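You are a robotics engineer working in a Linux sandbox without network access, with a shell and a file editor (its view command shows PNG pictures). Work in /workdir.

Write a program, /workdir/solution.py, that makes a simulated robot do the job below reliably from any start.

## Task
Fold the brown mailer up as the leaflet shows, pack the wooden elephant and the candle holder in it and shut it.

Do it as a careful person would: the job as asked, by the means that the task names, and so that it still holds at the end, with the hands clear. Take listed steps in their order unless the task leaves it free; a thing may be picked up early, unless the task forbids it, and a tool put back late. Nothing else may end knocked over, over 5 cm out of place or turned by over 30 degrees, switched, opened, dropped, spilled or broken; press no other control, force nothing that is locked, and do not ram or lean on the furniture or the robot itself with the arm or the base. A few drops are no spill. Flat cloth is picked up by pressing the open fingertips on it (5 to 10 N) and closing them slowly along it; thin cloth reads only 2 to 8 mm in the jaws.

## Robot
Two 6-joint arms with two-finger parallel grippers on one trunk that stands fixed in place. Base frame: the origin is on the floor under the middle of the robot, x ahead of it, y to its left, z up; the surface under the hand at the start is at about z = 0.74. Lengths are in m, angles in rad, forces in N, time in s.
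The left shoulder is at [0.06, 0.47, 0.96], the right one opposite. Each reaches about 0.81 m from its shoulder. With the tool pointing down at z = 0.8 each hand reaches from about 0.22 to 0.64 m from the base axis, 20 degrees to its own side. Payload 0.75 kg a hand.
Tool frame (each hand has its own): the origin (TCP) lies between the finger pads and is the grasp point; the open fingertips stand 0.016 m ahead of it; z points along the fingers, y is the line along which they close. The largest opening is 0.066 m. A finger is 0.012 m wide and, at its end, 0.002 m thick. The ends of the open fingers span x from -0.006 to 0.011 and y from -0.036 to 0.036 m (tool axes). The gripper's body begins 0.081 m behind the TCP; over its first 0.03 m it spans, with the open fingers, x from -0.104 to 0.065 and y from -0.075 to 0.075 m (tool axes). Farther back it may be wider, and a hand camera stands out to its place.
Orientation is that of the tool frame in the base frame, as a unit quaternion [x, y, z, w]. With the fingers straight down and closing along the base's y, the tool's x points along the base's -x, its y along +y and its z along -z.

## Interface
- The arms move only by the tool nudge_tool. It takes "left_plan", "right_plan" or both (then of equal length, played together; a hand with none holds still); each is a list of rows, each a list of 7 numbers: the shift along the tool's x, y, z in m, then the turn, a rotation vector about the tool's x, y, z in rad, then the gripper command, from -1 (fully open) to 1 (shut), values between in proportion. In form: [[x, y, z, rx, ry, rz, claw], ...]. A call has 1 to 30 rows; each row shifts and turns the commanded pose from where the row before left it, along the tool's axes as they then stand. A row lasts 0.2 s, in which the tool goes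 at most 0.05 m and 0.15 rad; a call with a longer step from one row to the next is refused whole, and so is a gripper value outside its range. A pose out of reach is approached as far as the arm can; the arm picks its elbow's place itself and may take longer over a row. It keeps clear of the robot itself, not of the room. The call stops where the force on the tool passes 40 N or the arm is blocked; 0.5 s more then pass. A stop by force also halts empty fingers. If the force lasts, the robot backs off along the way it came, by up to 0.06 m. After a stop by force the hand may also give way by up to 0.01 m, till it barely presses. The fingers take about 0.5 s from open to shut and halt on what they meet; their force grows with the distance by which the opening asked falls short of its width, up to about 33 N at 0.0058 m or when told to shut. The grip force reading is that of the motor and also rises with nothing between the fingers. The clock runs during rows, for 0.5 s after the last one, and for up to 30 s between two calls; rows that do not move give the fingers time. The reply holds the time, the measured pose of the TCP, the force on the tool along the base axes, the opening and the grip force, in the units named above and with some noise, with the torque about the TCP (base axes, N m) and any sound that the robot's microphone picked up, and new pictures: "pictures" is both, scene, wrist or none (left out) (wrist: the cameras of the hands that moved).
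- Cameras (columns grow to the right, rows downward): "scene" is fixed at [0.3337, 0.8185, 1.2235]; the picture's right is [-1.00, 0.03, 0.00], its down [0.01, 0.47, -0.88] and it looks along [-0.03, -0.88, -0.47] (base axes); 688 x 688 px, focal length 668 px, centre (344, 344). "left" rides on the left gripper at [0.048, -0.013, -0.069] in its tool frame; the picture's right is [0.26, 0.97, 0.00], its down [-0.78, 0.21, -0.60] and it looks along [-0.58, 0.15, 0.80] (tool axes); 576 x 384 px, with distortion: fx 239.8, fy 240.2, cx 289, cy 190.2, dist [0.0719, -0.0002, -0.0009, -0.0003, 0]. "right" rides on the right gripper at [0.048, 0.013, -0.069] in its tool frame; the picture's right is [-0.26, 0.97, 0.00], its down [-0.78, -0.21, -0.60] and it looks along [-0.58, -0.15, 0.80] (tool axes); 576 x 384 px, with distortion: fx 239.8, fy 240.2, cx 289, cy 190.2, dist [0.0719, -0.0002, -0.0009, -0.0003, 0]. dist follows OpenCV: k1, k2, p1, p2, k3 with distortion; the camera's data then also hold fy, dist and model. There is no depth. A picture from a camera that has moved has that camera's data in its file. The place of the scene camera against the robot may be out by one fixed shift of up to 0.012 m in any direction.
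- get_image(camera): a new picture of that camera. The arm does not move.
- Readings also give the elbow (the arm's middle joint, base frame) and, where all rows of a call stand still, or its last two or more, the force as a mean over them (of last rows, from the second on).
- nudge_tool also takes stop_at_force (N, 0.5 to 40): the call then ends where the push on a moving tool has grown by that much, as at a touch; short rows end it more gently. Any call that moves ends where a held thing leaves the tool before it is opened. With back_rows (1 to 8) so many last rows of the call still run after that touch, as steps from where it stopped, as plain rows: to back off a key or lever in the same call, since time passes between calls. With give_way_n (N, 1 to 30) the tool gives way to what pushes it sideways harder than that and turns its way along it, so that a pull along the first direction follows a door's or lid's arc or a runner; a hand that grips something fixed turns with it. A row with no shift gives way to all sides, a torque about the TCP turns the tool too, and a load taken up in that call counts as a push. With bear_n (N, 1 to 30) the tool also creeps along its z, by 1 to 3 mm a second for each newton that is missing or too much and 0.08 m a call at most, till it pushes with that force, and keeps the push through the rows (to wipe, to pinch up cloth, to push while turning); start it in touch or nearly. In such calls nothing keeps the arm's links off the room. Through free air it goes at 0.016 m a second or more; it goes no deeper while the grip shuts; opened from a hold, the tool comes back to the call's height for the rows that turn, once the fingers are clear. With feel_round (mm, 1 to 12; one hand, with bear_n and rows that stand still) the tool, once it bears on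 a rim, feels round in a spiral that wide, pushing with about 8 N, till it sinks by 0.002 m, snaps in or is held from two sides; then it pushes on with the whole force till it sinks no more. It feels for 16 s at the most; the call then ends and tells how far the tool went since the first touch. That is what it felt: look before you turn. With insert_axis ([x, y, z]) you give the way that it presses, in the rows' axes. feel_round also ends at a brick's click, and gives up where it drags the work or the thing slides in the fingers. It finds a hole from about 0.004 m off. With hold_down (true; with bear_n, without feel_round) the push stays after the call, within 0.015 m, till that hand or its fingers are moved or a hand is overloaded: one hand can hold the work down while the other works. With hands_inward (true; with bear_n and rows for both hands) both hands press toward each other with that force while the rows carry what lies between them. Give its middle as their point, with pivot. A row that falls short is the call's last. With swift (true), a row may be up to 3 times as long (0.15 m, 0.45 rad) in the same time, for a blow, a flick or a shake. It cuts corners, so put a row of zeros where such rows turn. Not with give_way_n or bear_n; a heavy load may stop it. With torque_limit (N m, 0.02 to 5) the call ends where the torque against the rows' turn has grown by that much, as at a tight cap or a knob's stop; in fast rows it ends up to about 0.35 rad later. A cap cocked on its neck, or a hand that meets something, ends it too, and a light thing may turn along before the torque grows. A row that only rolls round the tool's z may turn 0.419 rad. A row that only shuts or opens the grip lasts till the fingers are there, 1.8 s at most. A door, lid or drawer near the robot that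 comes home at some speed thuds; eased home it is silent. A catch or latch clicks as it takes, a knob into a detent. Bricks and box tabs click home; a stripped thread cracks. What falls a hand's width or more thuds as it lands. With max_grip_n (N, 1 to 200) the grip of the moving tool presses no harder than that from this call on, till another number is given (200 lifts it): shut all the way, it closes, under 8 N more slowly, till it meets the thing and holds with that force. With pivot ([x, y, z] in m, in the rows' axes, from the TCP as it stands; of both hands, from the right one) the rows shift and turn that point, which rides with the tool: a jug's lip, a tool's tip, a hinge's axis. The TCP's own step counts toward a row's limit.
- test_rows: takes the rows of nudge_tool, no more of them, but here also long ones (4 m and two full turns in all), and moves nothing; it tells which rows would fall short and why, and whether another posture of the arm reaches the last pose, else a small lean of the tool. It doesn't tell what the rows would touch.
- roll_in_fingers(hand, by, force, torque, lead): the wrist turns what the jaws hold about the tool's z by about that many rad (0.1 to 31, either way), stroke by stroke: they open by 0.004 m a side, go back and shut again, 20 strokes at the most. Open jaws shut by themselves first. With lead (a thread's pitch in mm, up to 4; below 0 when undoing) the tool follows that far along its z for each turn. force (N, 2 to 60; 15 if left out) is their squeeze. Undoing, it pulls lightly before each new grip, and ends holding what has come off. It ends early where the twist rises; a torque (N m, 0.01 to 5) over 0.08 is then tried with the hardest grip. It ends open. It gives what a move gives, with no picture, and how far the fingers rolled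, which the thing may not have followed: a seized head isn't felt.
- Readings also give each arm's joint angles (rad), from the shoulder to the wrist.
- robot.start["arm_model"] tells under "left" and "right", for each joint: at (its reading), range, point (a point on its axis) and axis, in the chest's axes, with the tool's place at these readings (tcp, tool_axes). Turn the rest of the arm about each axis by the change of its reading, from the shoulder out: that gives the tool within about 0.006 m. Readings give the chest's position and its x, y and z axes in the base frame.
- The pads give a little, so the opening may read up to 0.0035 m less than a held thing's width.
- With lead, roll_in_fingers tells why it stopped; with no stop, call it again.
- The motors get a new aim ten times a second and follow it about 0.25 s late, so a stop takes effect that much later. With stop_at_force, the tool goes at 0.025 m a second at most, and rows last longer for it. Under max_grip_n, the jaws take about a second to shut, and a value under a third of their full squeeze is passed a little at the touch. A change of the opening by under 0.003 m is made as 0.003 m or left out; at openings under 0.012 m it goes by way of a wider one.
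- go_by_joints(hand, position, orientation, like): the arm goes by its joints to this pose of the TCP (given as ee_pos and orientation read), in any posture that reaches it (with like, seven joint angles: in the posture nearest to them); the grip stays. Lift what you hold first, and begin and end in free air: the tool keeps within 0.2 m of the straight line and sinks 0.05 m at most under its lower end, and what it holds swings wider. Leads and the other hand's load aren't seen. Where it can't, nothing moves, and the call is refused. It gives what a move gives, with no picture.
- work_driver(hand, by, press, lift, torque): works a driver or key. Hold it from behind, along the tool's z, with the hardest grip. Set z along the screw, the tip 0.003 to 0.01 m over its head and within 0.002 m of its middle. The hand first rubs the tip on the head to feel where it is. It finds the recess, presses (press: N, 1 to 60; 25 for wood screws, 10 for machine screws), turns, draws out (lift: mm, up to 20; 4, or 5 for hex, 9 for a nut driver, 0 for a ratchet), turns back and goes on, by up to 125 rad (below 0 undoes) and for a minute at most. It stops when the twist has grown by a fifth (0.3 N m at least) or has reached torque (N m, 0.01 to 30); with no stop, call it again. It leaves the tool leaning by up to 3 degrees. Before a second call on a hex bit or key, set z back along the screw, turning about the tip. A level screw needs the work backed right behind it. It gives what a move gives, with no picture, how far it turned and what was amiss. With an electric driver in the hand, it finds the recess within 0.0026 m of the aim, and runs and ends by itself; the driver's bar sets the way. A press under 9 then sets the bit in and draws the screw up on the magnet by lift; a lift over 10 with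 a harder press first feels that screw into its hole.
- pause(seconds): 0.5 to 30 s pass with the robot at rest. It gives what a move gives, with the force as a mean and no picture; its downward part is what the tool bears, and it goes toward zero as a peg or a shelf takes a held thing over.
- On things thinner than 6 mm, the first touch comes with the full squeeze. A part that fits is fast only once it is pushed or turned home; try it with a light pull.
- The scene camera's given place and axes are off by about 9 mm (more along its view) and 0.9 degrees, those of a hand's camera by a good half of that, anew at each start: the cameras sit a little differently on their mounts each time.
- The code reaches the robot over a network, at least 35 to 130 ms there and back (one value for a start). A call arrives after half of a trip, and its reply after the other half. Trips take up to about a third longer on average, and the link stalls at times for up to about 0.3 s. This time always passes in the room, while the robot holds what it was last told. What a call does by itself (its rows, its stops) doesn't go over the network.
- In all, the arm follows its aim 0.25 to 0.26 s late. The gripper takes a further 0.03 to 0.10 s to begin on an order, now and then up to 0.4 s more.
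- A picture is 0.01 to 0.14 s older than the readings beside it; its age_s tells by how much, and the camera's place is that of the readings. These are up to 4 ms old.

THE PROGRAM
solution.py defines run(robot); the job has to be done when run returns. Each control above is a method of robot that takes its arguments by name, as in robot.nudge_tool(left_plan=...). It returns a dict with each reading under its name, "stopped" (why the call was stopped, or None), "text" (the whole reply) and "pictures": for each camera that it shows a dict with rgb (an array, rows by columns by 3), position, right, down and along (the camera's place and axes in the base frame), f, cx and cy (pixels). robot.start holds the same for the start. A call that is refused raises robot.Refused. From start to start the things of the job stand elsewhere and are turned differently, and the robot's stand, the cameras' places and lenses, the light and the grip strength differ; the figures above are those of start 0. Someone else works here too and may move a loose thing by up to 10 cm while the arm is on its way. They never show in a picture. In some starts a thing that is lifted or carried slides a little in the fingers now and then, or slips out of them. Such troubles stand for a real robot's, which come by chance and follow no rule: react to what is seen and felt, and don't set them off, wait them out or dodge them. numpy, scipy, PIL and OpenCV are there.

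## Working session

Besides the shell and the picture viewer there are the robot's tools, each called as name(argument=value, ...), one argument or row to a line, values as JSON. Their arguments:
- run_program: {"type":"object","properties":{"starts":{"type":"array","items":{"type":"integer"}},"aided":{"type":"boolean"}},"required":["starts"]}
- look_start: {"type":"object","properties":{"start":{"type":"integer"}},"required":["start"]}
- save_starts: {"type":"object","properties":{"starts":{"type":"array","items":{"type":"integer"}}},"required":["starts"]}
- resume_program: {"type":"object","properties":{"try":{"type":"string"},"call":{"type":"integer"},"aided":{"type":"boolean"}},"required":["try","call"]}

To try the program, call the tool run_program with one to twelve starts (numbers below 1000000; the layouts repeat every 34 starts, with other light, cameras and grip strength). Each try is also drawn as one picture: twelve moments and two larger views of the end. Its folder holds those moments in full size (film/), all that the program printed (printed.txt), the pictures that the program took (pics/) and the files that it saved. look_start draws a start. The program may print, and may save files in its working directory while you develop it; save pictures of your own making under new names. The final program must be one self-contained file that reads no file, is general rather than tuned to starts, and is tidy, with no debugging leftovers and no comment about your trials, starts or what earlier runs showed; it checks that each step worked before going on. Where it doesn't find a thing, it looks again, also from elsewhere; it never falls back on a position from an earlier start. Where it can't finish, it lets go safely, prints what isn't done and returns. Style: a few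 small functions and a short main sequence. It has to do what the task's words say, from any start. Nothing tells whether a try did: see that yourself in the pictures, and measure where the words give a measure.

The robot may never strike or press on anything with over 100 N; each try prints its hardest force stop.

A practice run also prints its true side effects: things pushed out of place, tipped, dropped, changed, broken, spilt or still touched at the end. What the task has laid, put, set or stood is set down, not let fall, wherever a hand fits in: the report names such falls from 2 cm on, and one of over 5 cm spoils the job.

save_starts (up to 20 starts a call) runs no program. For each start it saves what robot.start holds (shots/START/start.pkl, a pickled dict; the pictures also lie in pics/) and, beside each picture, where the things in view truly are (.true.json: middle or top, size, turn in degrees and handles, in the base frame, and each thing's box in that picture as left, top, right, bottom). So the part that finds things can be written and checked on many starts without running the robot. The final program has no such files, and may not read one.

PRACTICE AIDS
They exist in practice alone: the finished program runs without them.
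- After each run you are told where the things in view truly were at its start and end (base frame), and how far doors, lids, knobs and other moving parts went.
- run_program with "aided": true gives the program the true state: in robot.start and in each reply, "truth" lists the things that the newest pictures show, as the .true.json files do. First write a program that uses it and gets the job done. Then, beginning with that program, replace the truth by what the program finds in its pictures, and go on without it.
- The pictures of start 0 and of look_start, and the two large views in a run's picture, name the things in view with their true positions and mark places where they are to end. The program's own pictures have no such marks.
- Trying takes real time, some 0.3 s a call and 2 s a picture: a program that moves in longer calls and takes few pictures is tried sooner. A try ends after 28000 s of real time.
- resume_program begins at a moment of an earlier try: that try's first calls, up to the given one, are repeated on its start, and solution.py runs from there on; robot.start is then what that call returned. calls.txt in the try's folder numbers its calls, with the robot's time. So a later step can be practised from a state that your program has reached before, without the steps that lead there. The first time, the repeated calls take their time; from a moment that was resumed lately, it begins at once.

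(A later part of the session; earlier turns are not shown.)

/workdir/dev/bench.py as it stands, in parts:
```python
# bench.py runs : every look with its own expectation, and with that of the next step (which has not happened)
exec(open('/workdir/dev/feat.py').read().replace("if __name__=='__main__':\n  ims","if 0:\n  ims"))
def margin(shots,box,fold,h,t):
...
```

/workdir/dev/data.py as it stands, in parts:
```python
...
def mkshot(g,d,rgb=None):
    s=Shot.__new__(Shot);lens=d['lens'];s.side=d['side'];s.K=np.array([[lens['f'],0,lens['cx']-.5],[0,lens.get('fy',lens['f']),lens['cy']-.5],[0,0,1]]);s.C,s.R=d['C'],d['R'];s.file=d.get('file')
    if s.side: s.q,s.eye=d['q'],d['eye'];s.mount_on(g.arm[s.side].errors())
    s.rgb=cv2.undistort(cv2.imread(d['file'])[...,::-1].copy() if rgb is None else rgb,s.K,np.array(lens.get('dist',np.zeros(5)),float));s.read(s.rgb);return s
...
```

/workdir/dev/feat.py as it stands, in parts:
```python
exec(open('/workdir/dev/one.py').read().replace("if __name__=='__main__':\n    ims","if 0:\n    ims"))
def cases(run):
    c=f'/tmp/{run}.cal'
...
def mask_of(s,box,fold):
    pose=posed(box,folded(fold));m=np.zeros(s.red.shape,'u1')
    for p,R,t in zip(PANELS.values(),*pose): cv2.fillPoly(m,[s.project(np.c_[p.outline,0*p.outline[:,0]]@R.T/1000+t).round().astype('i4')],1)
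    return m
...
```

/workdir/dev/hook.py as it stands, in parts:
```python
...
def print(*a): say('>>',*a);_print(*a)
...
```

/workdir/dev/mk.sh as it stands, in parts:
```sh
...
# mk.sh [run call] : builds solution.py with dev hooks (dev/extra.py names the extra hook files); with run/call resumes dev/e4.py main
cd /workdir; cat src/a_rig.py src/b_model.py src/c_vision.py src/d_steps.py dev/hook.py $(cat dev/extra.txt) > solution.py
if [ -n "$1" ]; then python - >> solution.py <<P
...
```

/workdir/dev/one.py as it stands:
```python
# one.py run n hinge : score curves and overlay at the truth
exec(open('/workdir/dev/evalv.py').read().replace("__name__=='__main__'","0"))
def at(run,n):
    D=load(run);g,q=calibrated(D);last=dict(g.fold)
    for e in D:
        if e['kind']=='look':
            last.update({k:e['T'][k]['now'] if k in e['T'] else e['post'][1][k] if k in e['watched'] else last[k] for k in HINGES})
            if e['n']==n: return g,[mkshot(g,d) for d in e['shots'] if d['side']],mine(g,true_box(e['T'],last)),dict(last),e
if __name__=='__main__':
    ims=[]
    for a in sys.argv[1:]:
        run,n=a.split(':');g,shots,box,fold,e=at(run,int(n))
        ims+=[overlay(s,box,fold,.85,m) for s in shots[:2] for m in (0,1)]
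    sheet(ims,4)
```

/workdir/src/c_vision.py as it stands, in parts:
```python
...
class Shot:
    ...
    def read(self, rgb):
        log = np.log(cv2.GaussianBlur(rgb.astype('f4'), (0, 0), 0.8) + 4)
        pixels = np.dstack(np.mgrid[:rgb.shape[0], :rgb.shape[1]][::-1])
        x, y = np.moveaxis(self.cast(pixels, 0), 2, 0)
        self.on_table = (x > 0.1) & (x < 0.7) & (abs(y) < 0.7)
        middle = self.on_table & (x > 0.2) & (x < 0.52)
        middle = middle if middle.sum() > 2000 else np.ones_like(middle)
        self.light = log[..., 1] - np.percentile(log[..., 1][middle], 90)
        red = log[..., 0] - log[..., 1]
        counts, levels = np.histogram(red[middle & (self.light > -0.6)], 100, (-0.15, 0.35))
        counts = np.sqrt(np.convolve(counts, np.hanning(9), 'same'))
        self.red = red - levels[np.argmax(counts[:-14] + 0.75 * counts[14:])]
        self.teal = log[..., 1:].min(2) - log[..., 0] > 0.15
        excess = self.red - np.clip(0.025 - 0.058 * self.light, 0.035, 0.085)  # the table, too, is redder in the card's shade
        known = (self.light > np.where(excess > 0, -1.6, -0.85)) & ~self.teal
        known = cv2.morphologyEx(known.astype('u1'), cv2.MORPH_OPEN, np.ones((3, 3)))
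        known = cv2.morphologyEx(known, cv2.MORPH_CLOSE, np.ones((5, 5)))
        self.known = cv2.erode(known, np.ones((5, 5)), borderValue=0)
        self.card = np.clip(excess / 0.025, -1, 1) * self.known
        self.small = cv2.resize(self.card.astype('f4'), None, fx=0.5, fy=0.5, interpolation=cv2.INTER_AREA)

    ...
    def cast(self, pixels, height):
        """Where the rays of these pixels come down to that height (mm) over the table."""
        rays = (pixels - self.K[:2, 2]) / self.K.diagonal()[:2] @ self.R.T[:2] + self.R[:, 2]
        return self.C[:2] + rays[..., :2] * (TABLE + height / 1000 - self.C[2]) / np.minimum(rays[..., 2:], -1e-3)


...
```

View /workdir/pics/a.png

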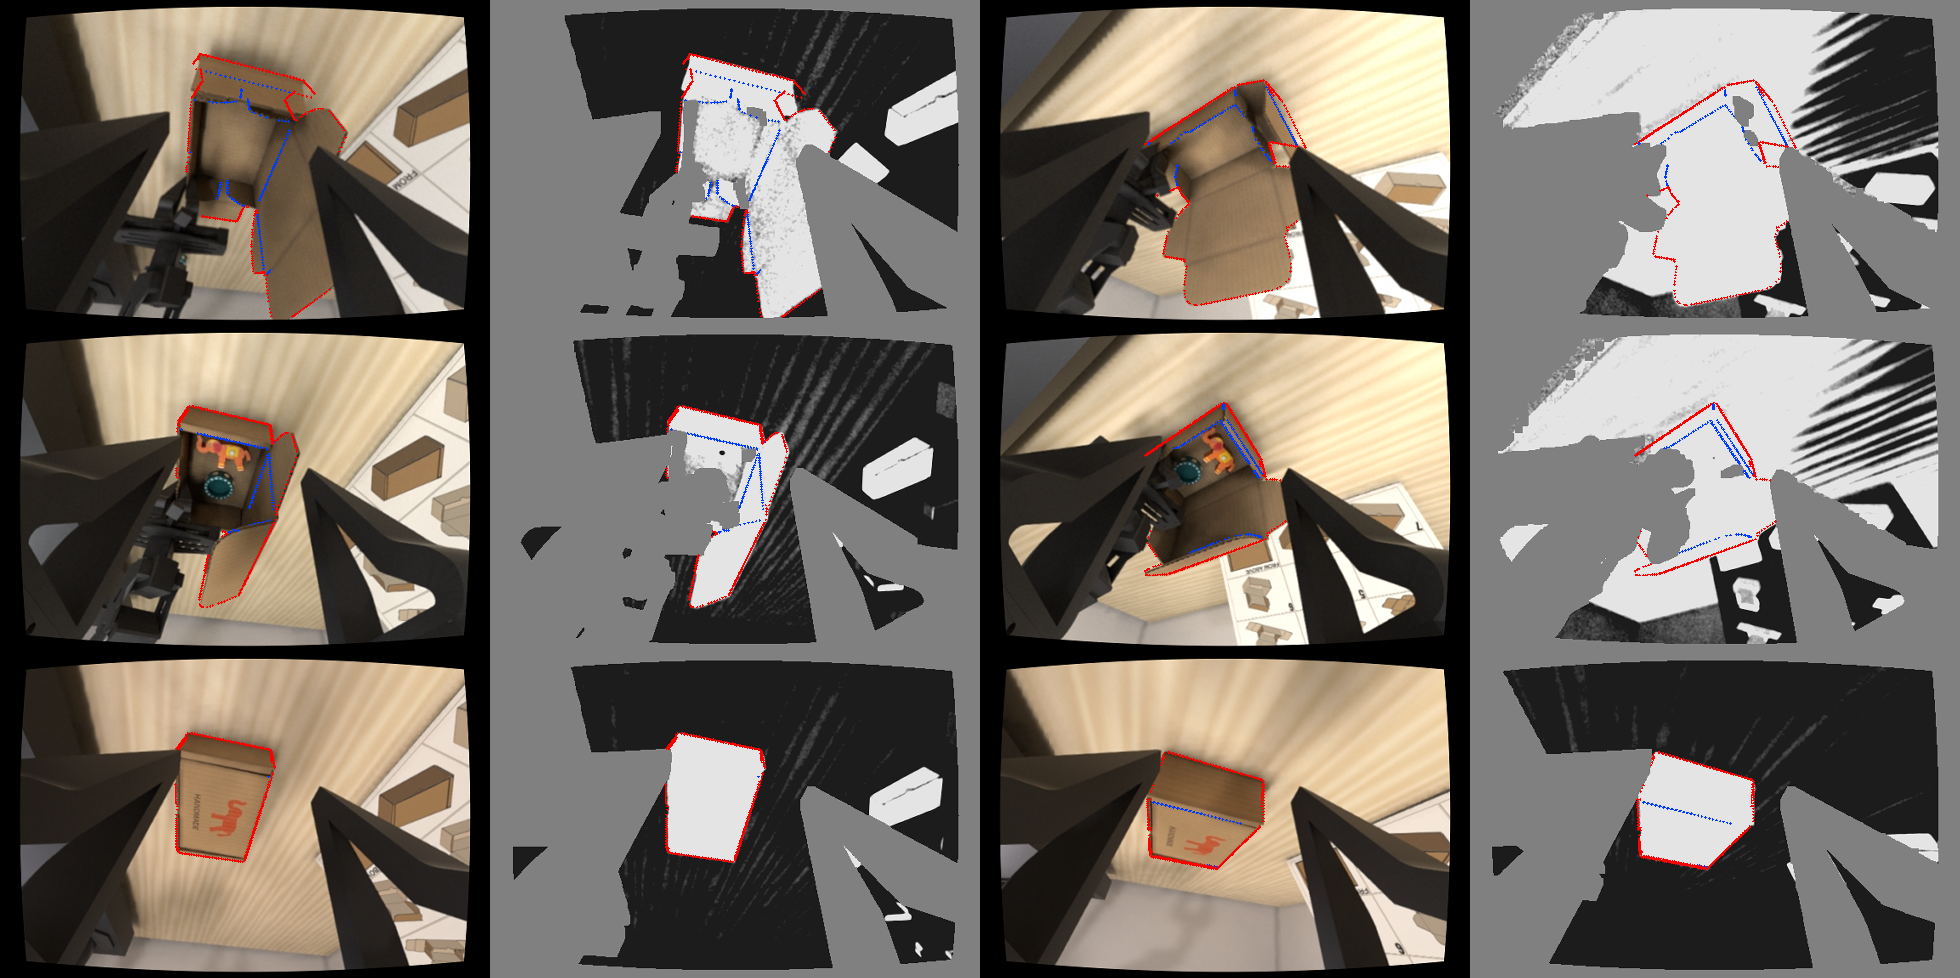

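```bash
cd /workdir && python - <<'E'
def rep(a,b,n=1):
    global s
    assert s.count(a)>=1,a
    s=s.replace(a,b)
p='src/c_vision.py';s=open(p).read()
rep("red[middle & (self.light > -0.6)]","red[middle & (self.light > -0.6) & (rgb[..., 0] < 240)]")
open(p,'w').write(s)
E
cat > dev/masks.py <<'E'
exec(open('/workdir/dev/feat.py').read().replace("if __name__=='__main__':\n  ims","if 0:\n  ims"))
W=[]
for run in sys.argv[1].split(','):
    for g,e,box,fold,_ in cases(run):
        for i,d in enumerate(e['shots']):
            if not d['file']: continue
            s=mkshot(g,d);m=mask_of(s,box,fold);x=s.cast(np.dstack(np.mgrid[:384,:576][::-1]),0)[...,0]
            ins=(cv2.erode(m,np.ones((9,9)))>0)&(s.known>0);out=(cv2.dilate(m,np.ones((11,11)))==0)&(cv2.dilate(m,np.ones((61,61)))>0)&(s.known>0)&s.on_table&(x<.52)&(x>.2)
            if ins.sum()>500 and out.sum()>500: W.append((round(float(min(s.card[ins].mean(),-s.card[out].mean())),2),run,e['n'],i,round(float(s.card[ins].mean()),2),round(float(s.card[out].mean()),2),d['file']))
W.sort();print(len(W),np.percentile([w[0] for w in W],[1,5,25,50]));[print(*w[1:6],w[6][-22:]) for w in W[:8]]
E
export OMP_NUM_THREADS=1 OPENBLAS_NUM_THREADS=1; (python dev/masks.py 071_start0,071_start1,071_start2,071_start3,071_start14 > /tmp/b1 2>&1 & python dev/masks.py 071_start8,071_start9,071_start10,071_start11,071_start12 > /tmp/b2 2>&1; wait); cat /tmp/b1 /tmp/b2
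```

```text
326 [0.86 0.88 0.92 0.94]
071_start1 406 0 0.73 -1.0 rt1/pics/453_right.png
071_start2 209 0 0.78 -0.99 art2/pics/236_left.png
071_start14 127 1 0.96 -0.79 t14/pics/149_right.png
071_start0 645 1 0.86 -0.96 rt0/pics/704_right.png
071_start1 151 0 0.86 -0.99 art1/pics/171_left.png
071_start0 199 0 0.87 -0.99 art0/pics/226_left.png
071_start0 453 1 0.87 -1.0 art0/pics/506_left.png
071_start14 254 0 0.87 -1.0 rt14/pics/285_left.png
372 [0.84 0.88 0.92 0.94]
071_start11 437 0 -0.08 -0.35 t11/pics/614_right.png
071_start12 617 0 0.82 -0.97 t12/pics/671_right.png
071_start8 173 0 0.82 -0.98 art8/pics/197_left.png
071_start10 263 0 0.84 -0.99 rt10/pics/299_left.png
071_start11 654 0 0.84 -0.98 t11/pics/710_right.png
071_start11 698 1 0.84 -0.98 rt11/pics/758_left.png
071_start8 591 1 0.95 -0.85 rt8/pics/648_right.png
071_start11 199 0 0.87 -1.0 rt11/pics/226_left.png
```

```bash
cd /workdir; wc -l src/*.py; cat src/a_rig.py
```

```text
  374 src/a_rig.py
   53 src/b_model.py
  326 src/c_vision.py
  545 src/d_steps.py
 1298 total
"""Fold the mailer, pack the elephant and the candle holder, and shut it.

Places on the mailer are in its own frame, in mm: the origin lies under the middle of its floor, u points to the
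lid, v to the left, w up. Hinge angles are in degrees from flat. A side is 1 (left) or -1 (right); every move is
written for the left hand and mirrored for the right.
"""
import re
from collections import namedtuple
from contextlib import contextmanager, suppress
from copy import copy

import cv2
import numpy as np
from scipy.ndimage import map_coordinates
from scipy.spatial import ConvexHull
from scipy.spatial.transform import Rotation

LEFT, RIGHT = 1, -1
NAME = {LEFT: 'left', RIGHT: 'right'}
TABLE = 0.74
UP = np.array([0, 0, 1.])
OPEN = 66
rad = np.radians


class Blocked(Exception):
    """A move was stopped, or lies out of reach."""


class Unfinished(Exception):
    """A step of the job has failed for good."""


# ---------------------------------------------------------------- geometry

def cos(degrees):
    return np.cos(rad(degrees))


def sin(degrees):
    return np.sin(rad(degrees))


def ry(a):
    c, s = np.cos(a), np.sin(a)
    return np.array([[c, 0, s], [0, 1, 0], [-s, 0, c]])


def rz(a):
    c, s = np.cos(a), np.sin(a)
    return np.array([[c, -s, 0], [s, c, 0], [0, 0, 1]])


def turn_by(vector):
    return cv2.Rodrigues(np.asarray(vector, float))[0]


def turn_of(R):
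    return Rotation.from_matrix(R).as_rotvec()


def wrap(a):
    return (a + np.pi) % (2 * np.pi) - np.pi


def lean(heading, tilt, roll=0):
    """The tool pointing down, its tip swung by tilt toward the heading; at roll 0 the jaws close across that."""
    return rz(rad(heading)) @ ry(np.pi - rad(tilt)) @ rz(rad(roll))


# ---------------------------------------------------------------- the arms

UPPER_ARM, ELBOW_BEND, FOREARM, HAND = 0.30585, 0.196, 0.3, 0.2
JOINT_RANGE = np.array([[-3.054, 3.054], [-1.815, 1.221], [0.035, 3.106],
                        [-3.054, 3.054], [-1.832, 2.199], [-3.054, 3.054]])
JOINT_STIFFNESS = np.array([100, 265, 265, 40, 70, 25.])
PARKED = np.array([0.55, -0.3, 1.95])

Way = namedtuple('Way', 'p R gap push')  # tool place (m), tool axes, opening (mm), force to exert (N)


def shoulder(side):
    return np.array([0.06, 0.47 * side, 0.96])


def chain(side, q):
    """Tool place, tool axes, and a point and an axis of each joint."""
    turret = rz(-side * q[0])
    elbow = shoulder(side) + turret @ ry(q[1] + ELBOW_BEND) @ UP * UPPER_ARM
    forearm = turret @ ry(q[1] + q[2])
    wrist = elbow + forearm @ UP * FOREARM
    fork = forearm @ rz(-side * q[3])
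    R = fork @ ry(q[4]) @ rz(-side * q[5])
    points = [shoulder(side), shoulder(side), elbow, elbow, wrist, wrist]
    axes = [-side * UP, turret[:, 1], turret[:, 1], -side * forearm[:, 2], fork[:, 1], -side * R[:, 2]]
    return wrist + R @ UP * HAND, R, np.array(points), np.array(axes)


def tool_pose(side, q):
    return chain(side, q)[:2]


def true_pose(side, q, seat):
    """The tool's pose on an arm whose shoulder is shifted and turned by seat."""
    (p, R), Q = tool_pose(side, q), turn_by(seat[3:])
    return shoulder(side) + seat[:3] + Q @ (p - shoulder(side)), Q @ R


def jacobian(side, q):
    p, _, points, axes = chain(side, q)
    return np.c_[np.cross(axes, p - points), axes].T


def postures(side, p, R):
    """Both sets of joint angles for a tool pose: the wrist bent one way, and the other."""
    w = p - R[:, 2] * HAND - shoulder(side)
    c = (w @ w - UPPER_ARM ** 2 - FOREARM ** 2) / (2 * UPPER_ARM * FOREARM)
    if abs(c) > 1:
        raise Blocked('out of reach')
    bend, heading = np.arccos(c), np.arctan2(w[1], w[0])
    upper = np.arctan2(np.hypot(w[0], w[1]), w[2]) - np.arctan2(FOREARM * np.sin(bend), UPPER_ARM + FOREARM * c)
    arm = [-side * heading, upper - ELBOW_BEND, bend + ELBOW_BEND]
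    M = (rz(heading) @ ry(upper + bend)).T @ R
    a, b = -side * np.arctan2(M[1, 2], M[0, 2]), -side * np.arctan2(M[2, 1], -M[2, 0])
    pitch = np.arccos(np.clip(M[2, 2], -1, 1))
    return np.r_[arm, a, pitch, b], np.r_[arm, wrap(a + np.pi), -pitch, wrap(b + np.pi)]


def follow(side, p, R, start):
    """Joint angles for a pose, near those given; the lean gives a little where the wrist is stretched straight."""
    exact = min(postures(side, p, R), key=lambda q: np.abs(q - start).sum())
    if abs(exact[4]) > 0.3 and abs(exact[3] - start[3]) < 0.6:
        return exact
    q, weight = np.r_[exact[:3], start[3:]], np.array([50, 50, 50, 1, 1, 1.])
    for _ in range(25):
        at, axes = tool_pose(side, q)
        J = jacobian(side, q) * weight[:, None]
        A, b = J.T @ J + 1e-3 * np.eye(6), J.T @ (np.r_[p - at, turn_of(R @ axes.T)] * weight)
        stay = max(0, 0.3 - abs(q[4])) ** 2
        A[3, 3] += stay
        b[3] += stay * (start[3] - q[3])
        change = np.linalg.solve(A, b)
        size = np.abs(change).max()
        if size < 1e-5:
            break
        q = q + change * min(1, 0.4 / size)
    return q


def posture(side, p, R, bend):
    """Joint angles for a pose, with the wrist bent as asked (1, -1) or else as little turned as can be."""
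    both = postures(side, p, R)
    if bend:
        return both[bend < 0]
    q = min(both, key=lambda q: abs(q[3]) + 0.7 * abs(q[5]))
    if abs(q[4]) > 0.3:
        return q
    return follow(side, p, R, np.r_[q[:3], 0, q[4] * np.cos(q[3]), wrap(q[3] + q[5])])


def joint_lead(q):
    """How far each joint's command has to lead it, against weight and friction, running down and running up."""
    _, R, _, axes = chain(RIGHT, q)
    hang = np.cross(UP, R[:, 2])
    fore = 3.7 * np.sin(q[1] + q[2])
    upper = 5.2 * np.sin(q[1] + ELBOW_BEND) + fore
    sag = np.array([0, 3.7 * upper, 1.8 * fore, 5.5 * hang @ axes[3], 5 * hang @ axes[4], 0])
    rub = np.array([2.8, 3 * abs(upper), 2.4 * abs(fore), 3.2, 3.5, 3.2])
    return (-sag - rub) / 1000, (rub - sag) / 1000


class Arm:
    """Where one arm is meant to be, and the commands that bring its soft joints there."""

    def __init__(self, side, reply):
        self.side, self.name = side, NAME[side]
        self.offset = np.zeros(6)  # true joint angles less the read ones
        self.seat = np.zeros(6)    # shift and turn of the shoulder on the trunk
        self.mount = np.zeros(6)   # shift and turn of the camera on the hand
        self.gap = OPEN
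        self.settle(reply)

    def read_pose(self, reply):
        return np.array(reply[self.name + '_ee_pos']), Rotation.from_quat(reply[self.name + '_orientation']).as_matrix()

    def read_joints(self, reply):
        return follow(self.side, *self.read_pose(reply), np.delete(reply[self.name + '_joint angles'], 2))

    def rebase(self, reply):
        """After a stop, the robot counts its rows from the pose that it reads."""
        q = self.read_joints(reply)
        self.told = self.read_pose(reply)
        p, R = tool_pose(self.side, q + np.mean(joint_lead(q), 0))
        self.bias = p - self.told[0], R @ self.told[1].T

    def settle(self, reply):
        """Take the arm's present place for its aim."""
        self.rebase(reply)
        self.q = self.read_joints(reply) + self.offset
        self.lead = np.mean(joint_lead(self.q), 0)
        self.way = self.here()

    def here(self):
        return Way(*true_pose(self.side, self.q, self.seat), self.gap, np.zeros(3))

    def unseated(self, p, R):
        """A true pose as the arm would have it if its shoulder sat where it should."""
        Q = turn_by(-self.seat[3:])
        return shoulder(self.side) + Q @ (p - self.seat[:3] - shoulder(self.side)), Q @ R

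    def posture(self, way, bend):
        return posture(self.side, *self.unseated(way.p, way.R), bend)

    def errors(self):
        return np.r_[self.offset, self.seat, self.mount]

    def recalibrate(self, errors):
        self.q = self.q + errors[:6] - self.offset
        self.offset, self.seat, self.mount = errors.reshape(3, 6)
        self.way = self.here()

    def command(self, q, push):
        """The joint command that brings the arm on to q and makes it push."""
        low, high = joint_lead(q)
        run = q - self.q
        self.lead = self.lead + np.clip(np.where(run > 0, high, low) - self.lead, -8 * abs(run), 8 * abs(run))
        self.q = q
        return q - self.offset + self.lead + jacobian(self.side, q)[:3].T @ push / JOINT_STIFFNESS

    def aim(self):
        return (*tool_pose(self.side, self.command(self.q, self.way.push)), self.gap)

    def rows_needed(self, way, step, turn):
        far, round_ = np.linalg.norm(way.p - self.way.p), np.linalg.norm(turn_of(self.way.R.T @ way.R))
        return int(np.ceil(max(1, far * 1000 / step, round_ / turn) - 1e-6))

    def aims(self, way, count):
        """The commanded poses along a straight line to the way."""
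        old, aims = self.way, []
        turn = turn_of(old.R.T @ way.R)
        for t in np.arange(1, count + 1) / count:
            q = follow(self.side, *self.unseated(old.p + t * (way.p - old.p), old.R @ turn_by(t * turn)), self.q)
            if np.any(np.abs(q - self.offset - JOINT_RANGE.mean(1)) > np.ptp(JOINT_RANGE, axis=1) / 2 - 0.02):
                raise Blocked(f'a joint of the {self.name} arm is at its end')
            command = self.command(q, old.push + t * (way.push - old.push))
            aims.append((*tool_pose(self.side, command), old.gap + t * (way.gap - old.gap)))
        self.way = way
        return aims

    def row(self, p, R, gap):
        at, axes = self.told
        shift, turn = axes.T @ (p - self.bias[0] - at), turn_of(axes.T @ self.bias[1].T @ R)
        share = min(1, 0.0495 / (np.linalg.norm(shift) + 1e-9), 0.149 / (np.linalg.norm(turn) + 1e-9))
        self.told, self.gap = (at + axes @ shift * share, axes @ turn_by(turn * share)), gap
        return [*(shift * share).tolist(), *(turn * share).tolist(), float(np.clip(1 - 2 * gap / OPEN, -1, 1))]


class Rig:
    """Both arms, and what is known of the mailer: its pose (x, y, yaw) and its hinge angles."""

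    def __init__(self, robot):
        self.robot, self.reply = robot, robot.start
        self.arm = {side: Arm(side, robot.start) for side in NAME}
        self.box, self.fold = np.zeros(3), dict.fromkeys(list(PANELS)[1:], 0.)
        self.locked = {}  # the hinges that latched walls hold fast
        self.shots = []   # the newest pictures of it
        self.holder = 0   # the side whose hand holds the front wall
        self.clicks = 0   # clicks heard

    def call(self, tool, **arguments):
        reply = getattr(self.robot, tool)(**arguments)
        self.reply = {**self.reply, **reply}
        self.clicks += sum(line.count('click') for line in re.findall('heard:.*', reply['text']))
        return reply.get('stopped') or ''

    def wait(self, seconds):
        self.call('pause', seconds=seconds)

    def opening(self, side):
        return self.reply[NAME[side] + '_grip_width'] * 1000

    def lag(self, side):
        """How far (mm) the tool has stayed from its aim, along u, v and w."""
        arm = self.arm[side]
        miss = true_pose(side, arm.read_joints(self.reply) + arm.offset, arm.seat)[0] - arm.way.p
        return 1000 * miss @ rz(self.box[2]) * [1, side, 1]

    def way(self, side, at, R, gap=0, finger=0, push=(0, 0, 0), tip=(2, 0, 16)):
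        """The way that puts the tool's tip, or that of one finger (1, -1), at a place on the mailer."""
        mirror = np.diag([1, side, 1])
        frame = rz(self.box[2]) @ mirror
        tcp = np.array(at, float) - R @ (np.array(tip, float) + [0, finger * gap / 2, 0])
        return Way(np.r_[self.box[:2], TABLE] + frame @ tcp / 1000, frame @ R @ mirror, gap, frame @ np.array(push, float))

    def shifted(self, side, way, by, gap=None, push=(0, 0, 0)):
        frame = rz(self.box[2]) @ np.diag([1, side, 1])
        return Way(way.p + frame @ by / 1000, way.R, way.gap if gap is None else gap, frame @ push)

    def go(self, side, *ways, **options):
        self.move({side: ways}, **options)

    def braced(self, side, *ways, **options):
        """Push along the ways while the other hand, which holds the mailer, pushes back."""
        hold = self.arm[-side].way
        back = [hold._replace(push=hold.push * UP - 0.7 * way.push * [1, 1, 0]) for way in ways]
        self.move({side: ways, -side: back}, **options)

    def move(self, ways, step=30, turn=0.1, hold=1, **options):
        """Lead each hand through its ways, at most step (mm) and turn (rad) a row, and rest for hold rows."""
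        aims = {side: [] for side in ways}
        arms = {side: copy(arm) for side, arm in self.arm.items()}
        for targets in zip(*ways.values()):
            count = max(arms[side].rows_needed(way, step, turn) for side, way in zip(ways, targets))
            for side, way in zip(ways, targets):
                aims[side] += arms[side].aims(way, count)
        self.arm = arms
        self.play({side: poses + poses[-1:] * hold for side, poses in aims.items()}, **options)

    def play(self, aims, **options):
        while any(aims.values()):
            left = len(next(iter(aims.values())))
            plans = {NAME[s] + '_plan': [self.arm[s].row(*aim) for aim in poses[:30]] for s, poses in aims.items()}
            why, done = self.call('nudge_tool', **plans, **options), 30
            if 'left the tool' in why:
                done = int(re.search(r'row (\d+)', why).group(1)) - 1
                for side, arm in self.arm.items():
                    aims.setdefault(side, [arm.aim()] * left)
                    arm.rebase(self.reply)
            elif why:
                self.halt(why)
            aims = {side: poses[done:] for side, poses in aims.items()}

    def halt(self, why):
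        for arm in self.arm.values():
            arm.settle(self.reply)
        raise Blocked(why)

    def jump(self, side, q, splits=3):
        """Go by the joints, through free air."""
        arm = self.arm[side]
        before = arm.q, arm.lead
        command = arm.command(q, np.zeros(3))
        p, R = tool_pose(side, command)
        try:
            why = self.call('go_by_joints', hand=arm.name, position=p.tolist(), like=np.insert(command, 2, 0).tolist(),
                            orientation=Rotation.from_matrix(R).as_quat().tolist())
        except self.robot.Refused as refusal:
            arm.q, arm.lead = before
            if not splits:
                raise Blocked(str(refusal))
            self.jump(side, (arm.q + q) / 2, splits - 1)
            return self.jump(side, q, splits - 1)
        arm.told, arm.bias = (p, R), (np.zeros(3), np.eye(3))
        arm.way = arm.here()
        if why:
            self.halt(why)

    def park(self, *sides):
        for side in sides:
            if np.abs(self.arm[side].q[:3] - PARKED).max() > 0.06:
                self.jump(side, np.r_[PARKED, self.arm[side].q[3:]])

    def travel(self, side, way, bend=0):
        """Go to a way over the parking place, where the wrist has room to turn."""
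        q = self.arm[side].posture(way, bend)
        self.park(side)
        if np.abs(q[3:] - self.arm[side].q[3:]).max() > 0.3:
            self.jump(side, np.r_[PARKED, q[3:]])
        self.jump(side, q)
        self.grip(side, way.gap, hold=1)

    def grip(self, side, gap, hold=4, **options):
        if gap != self.arm[side].gap or options:
            self.go(side, self.arm[side].way._replace(gap=gap), hold=hold, **options)
```

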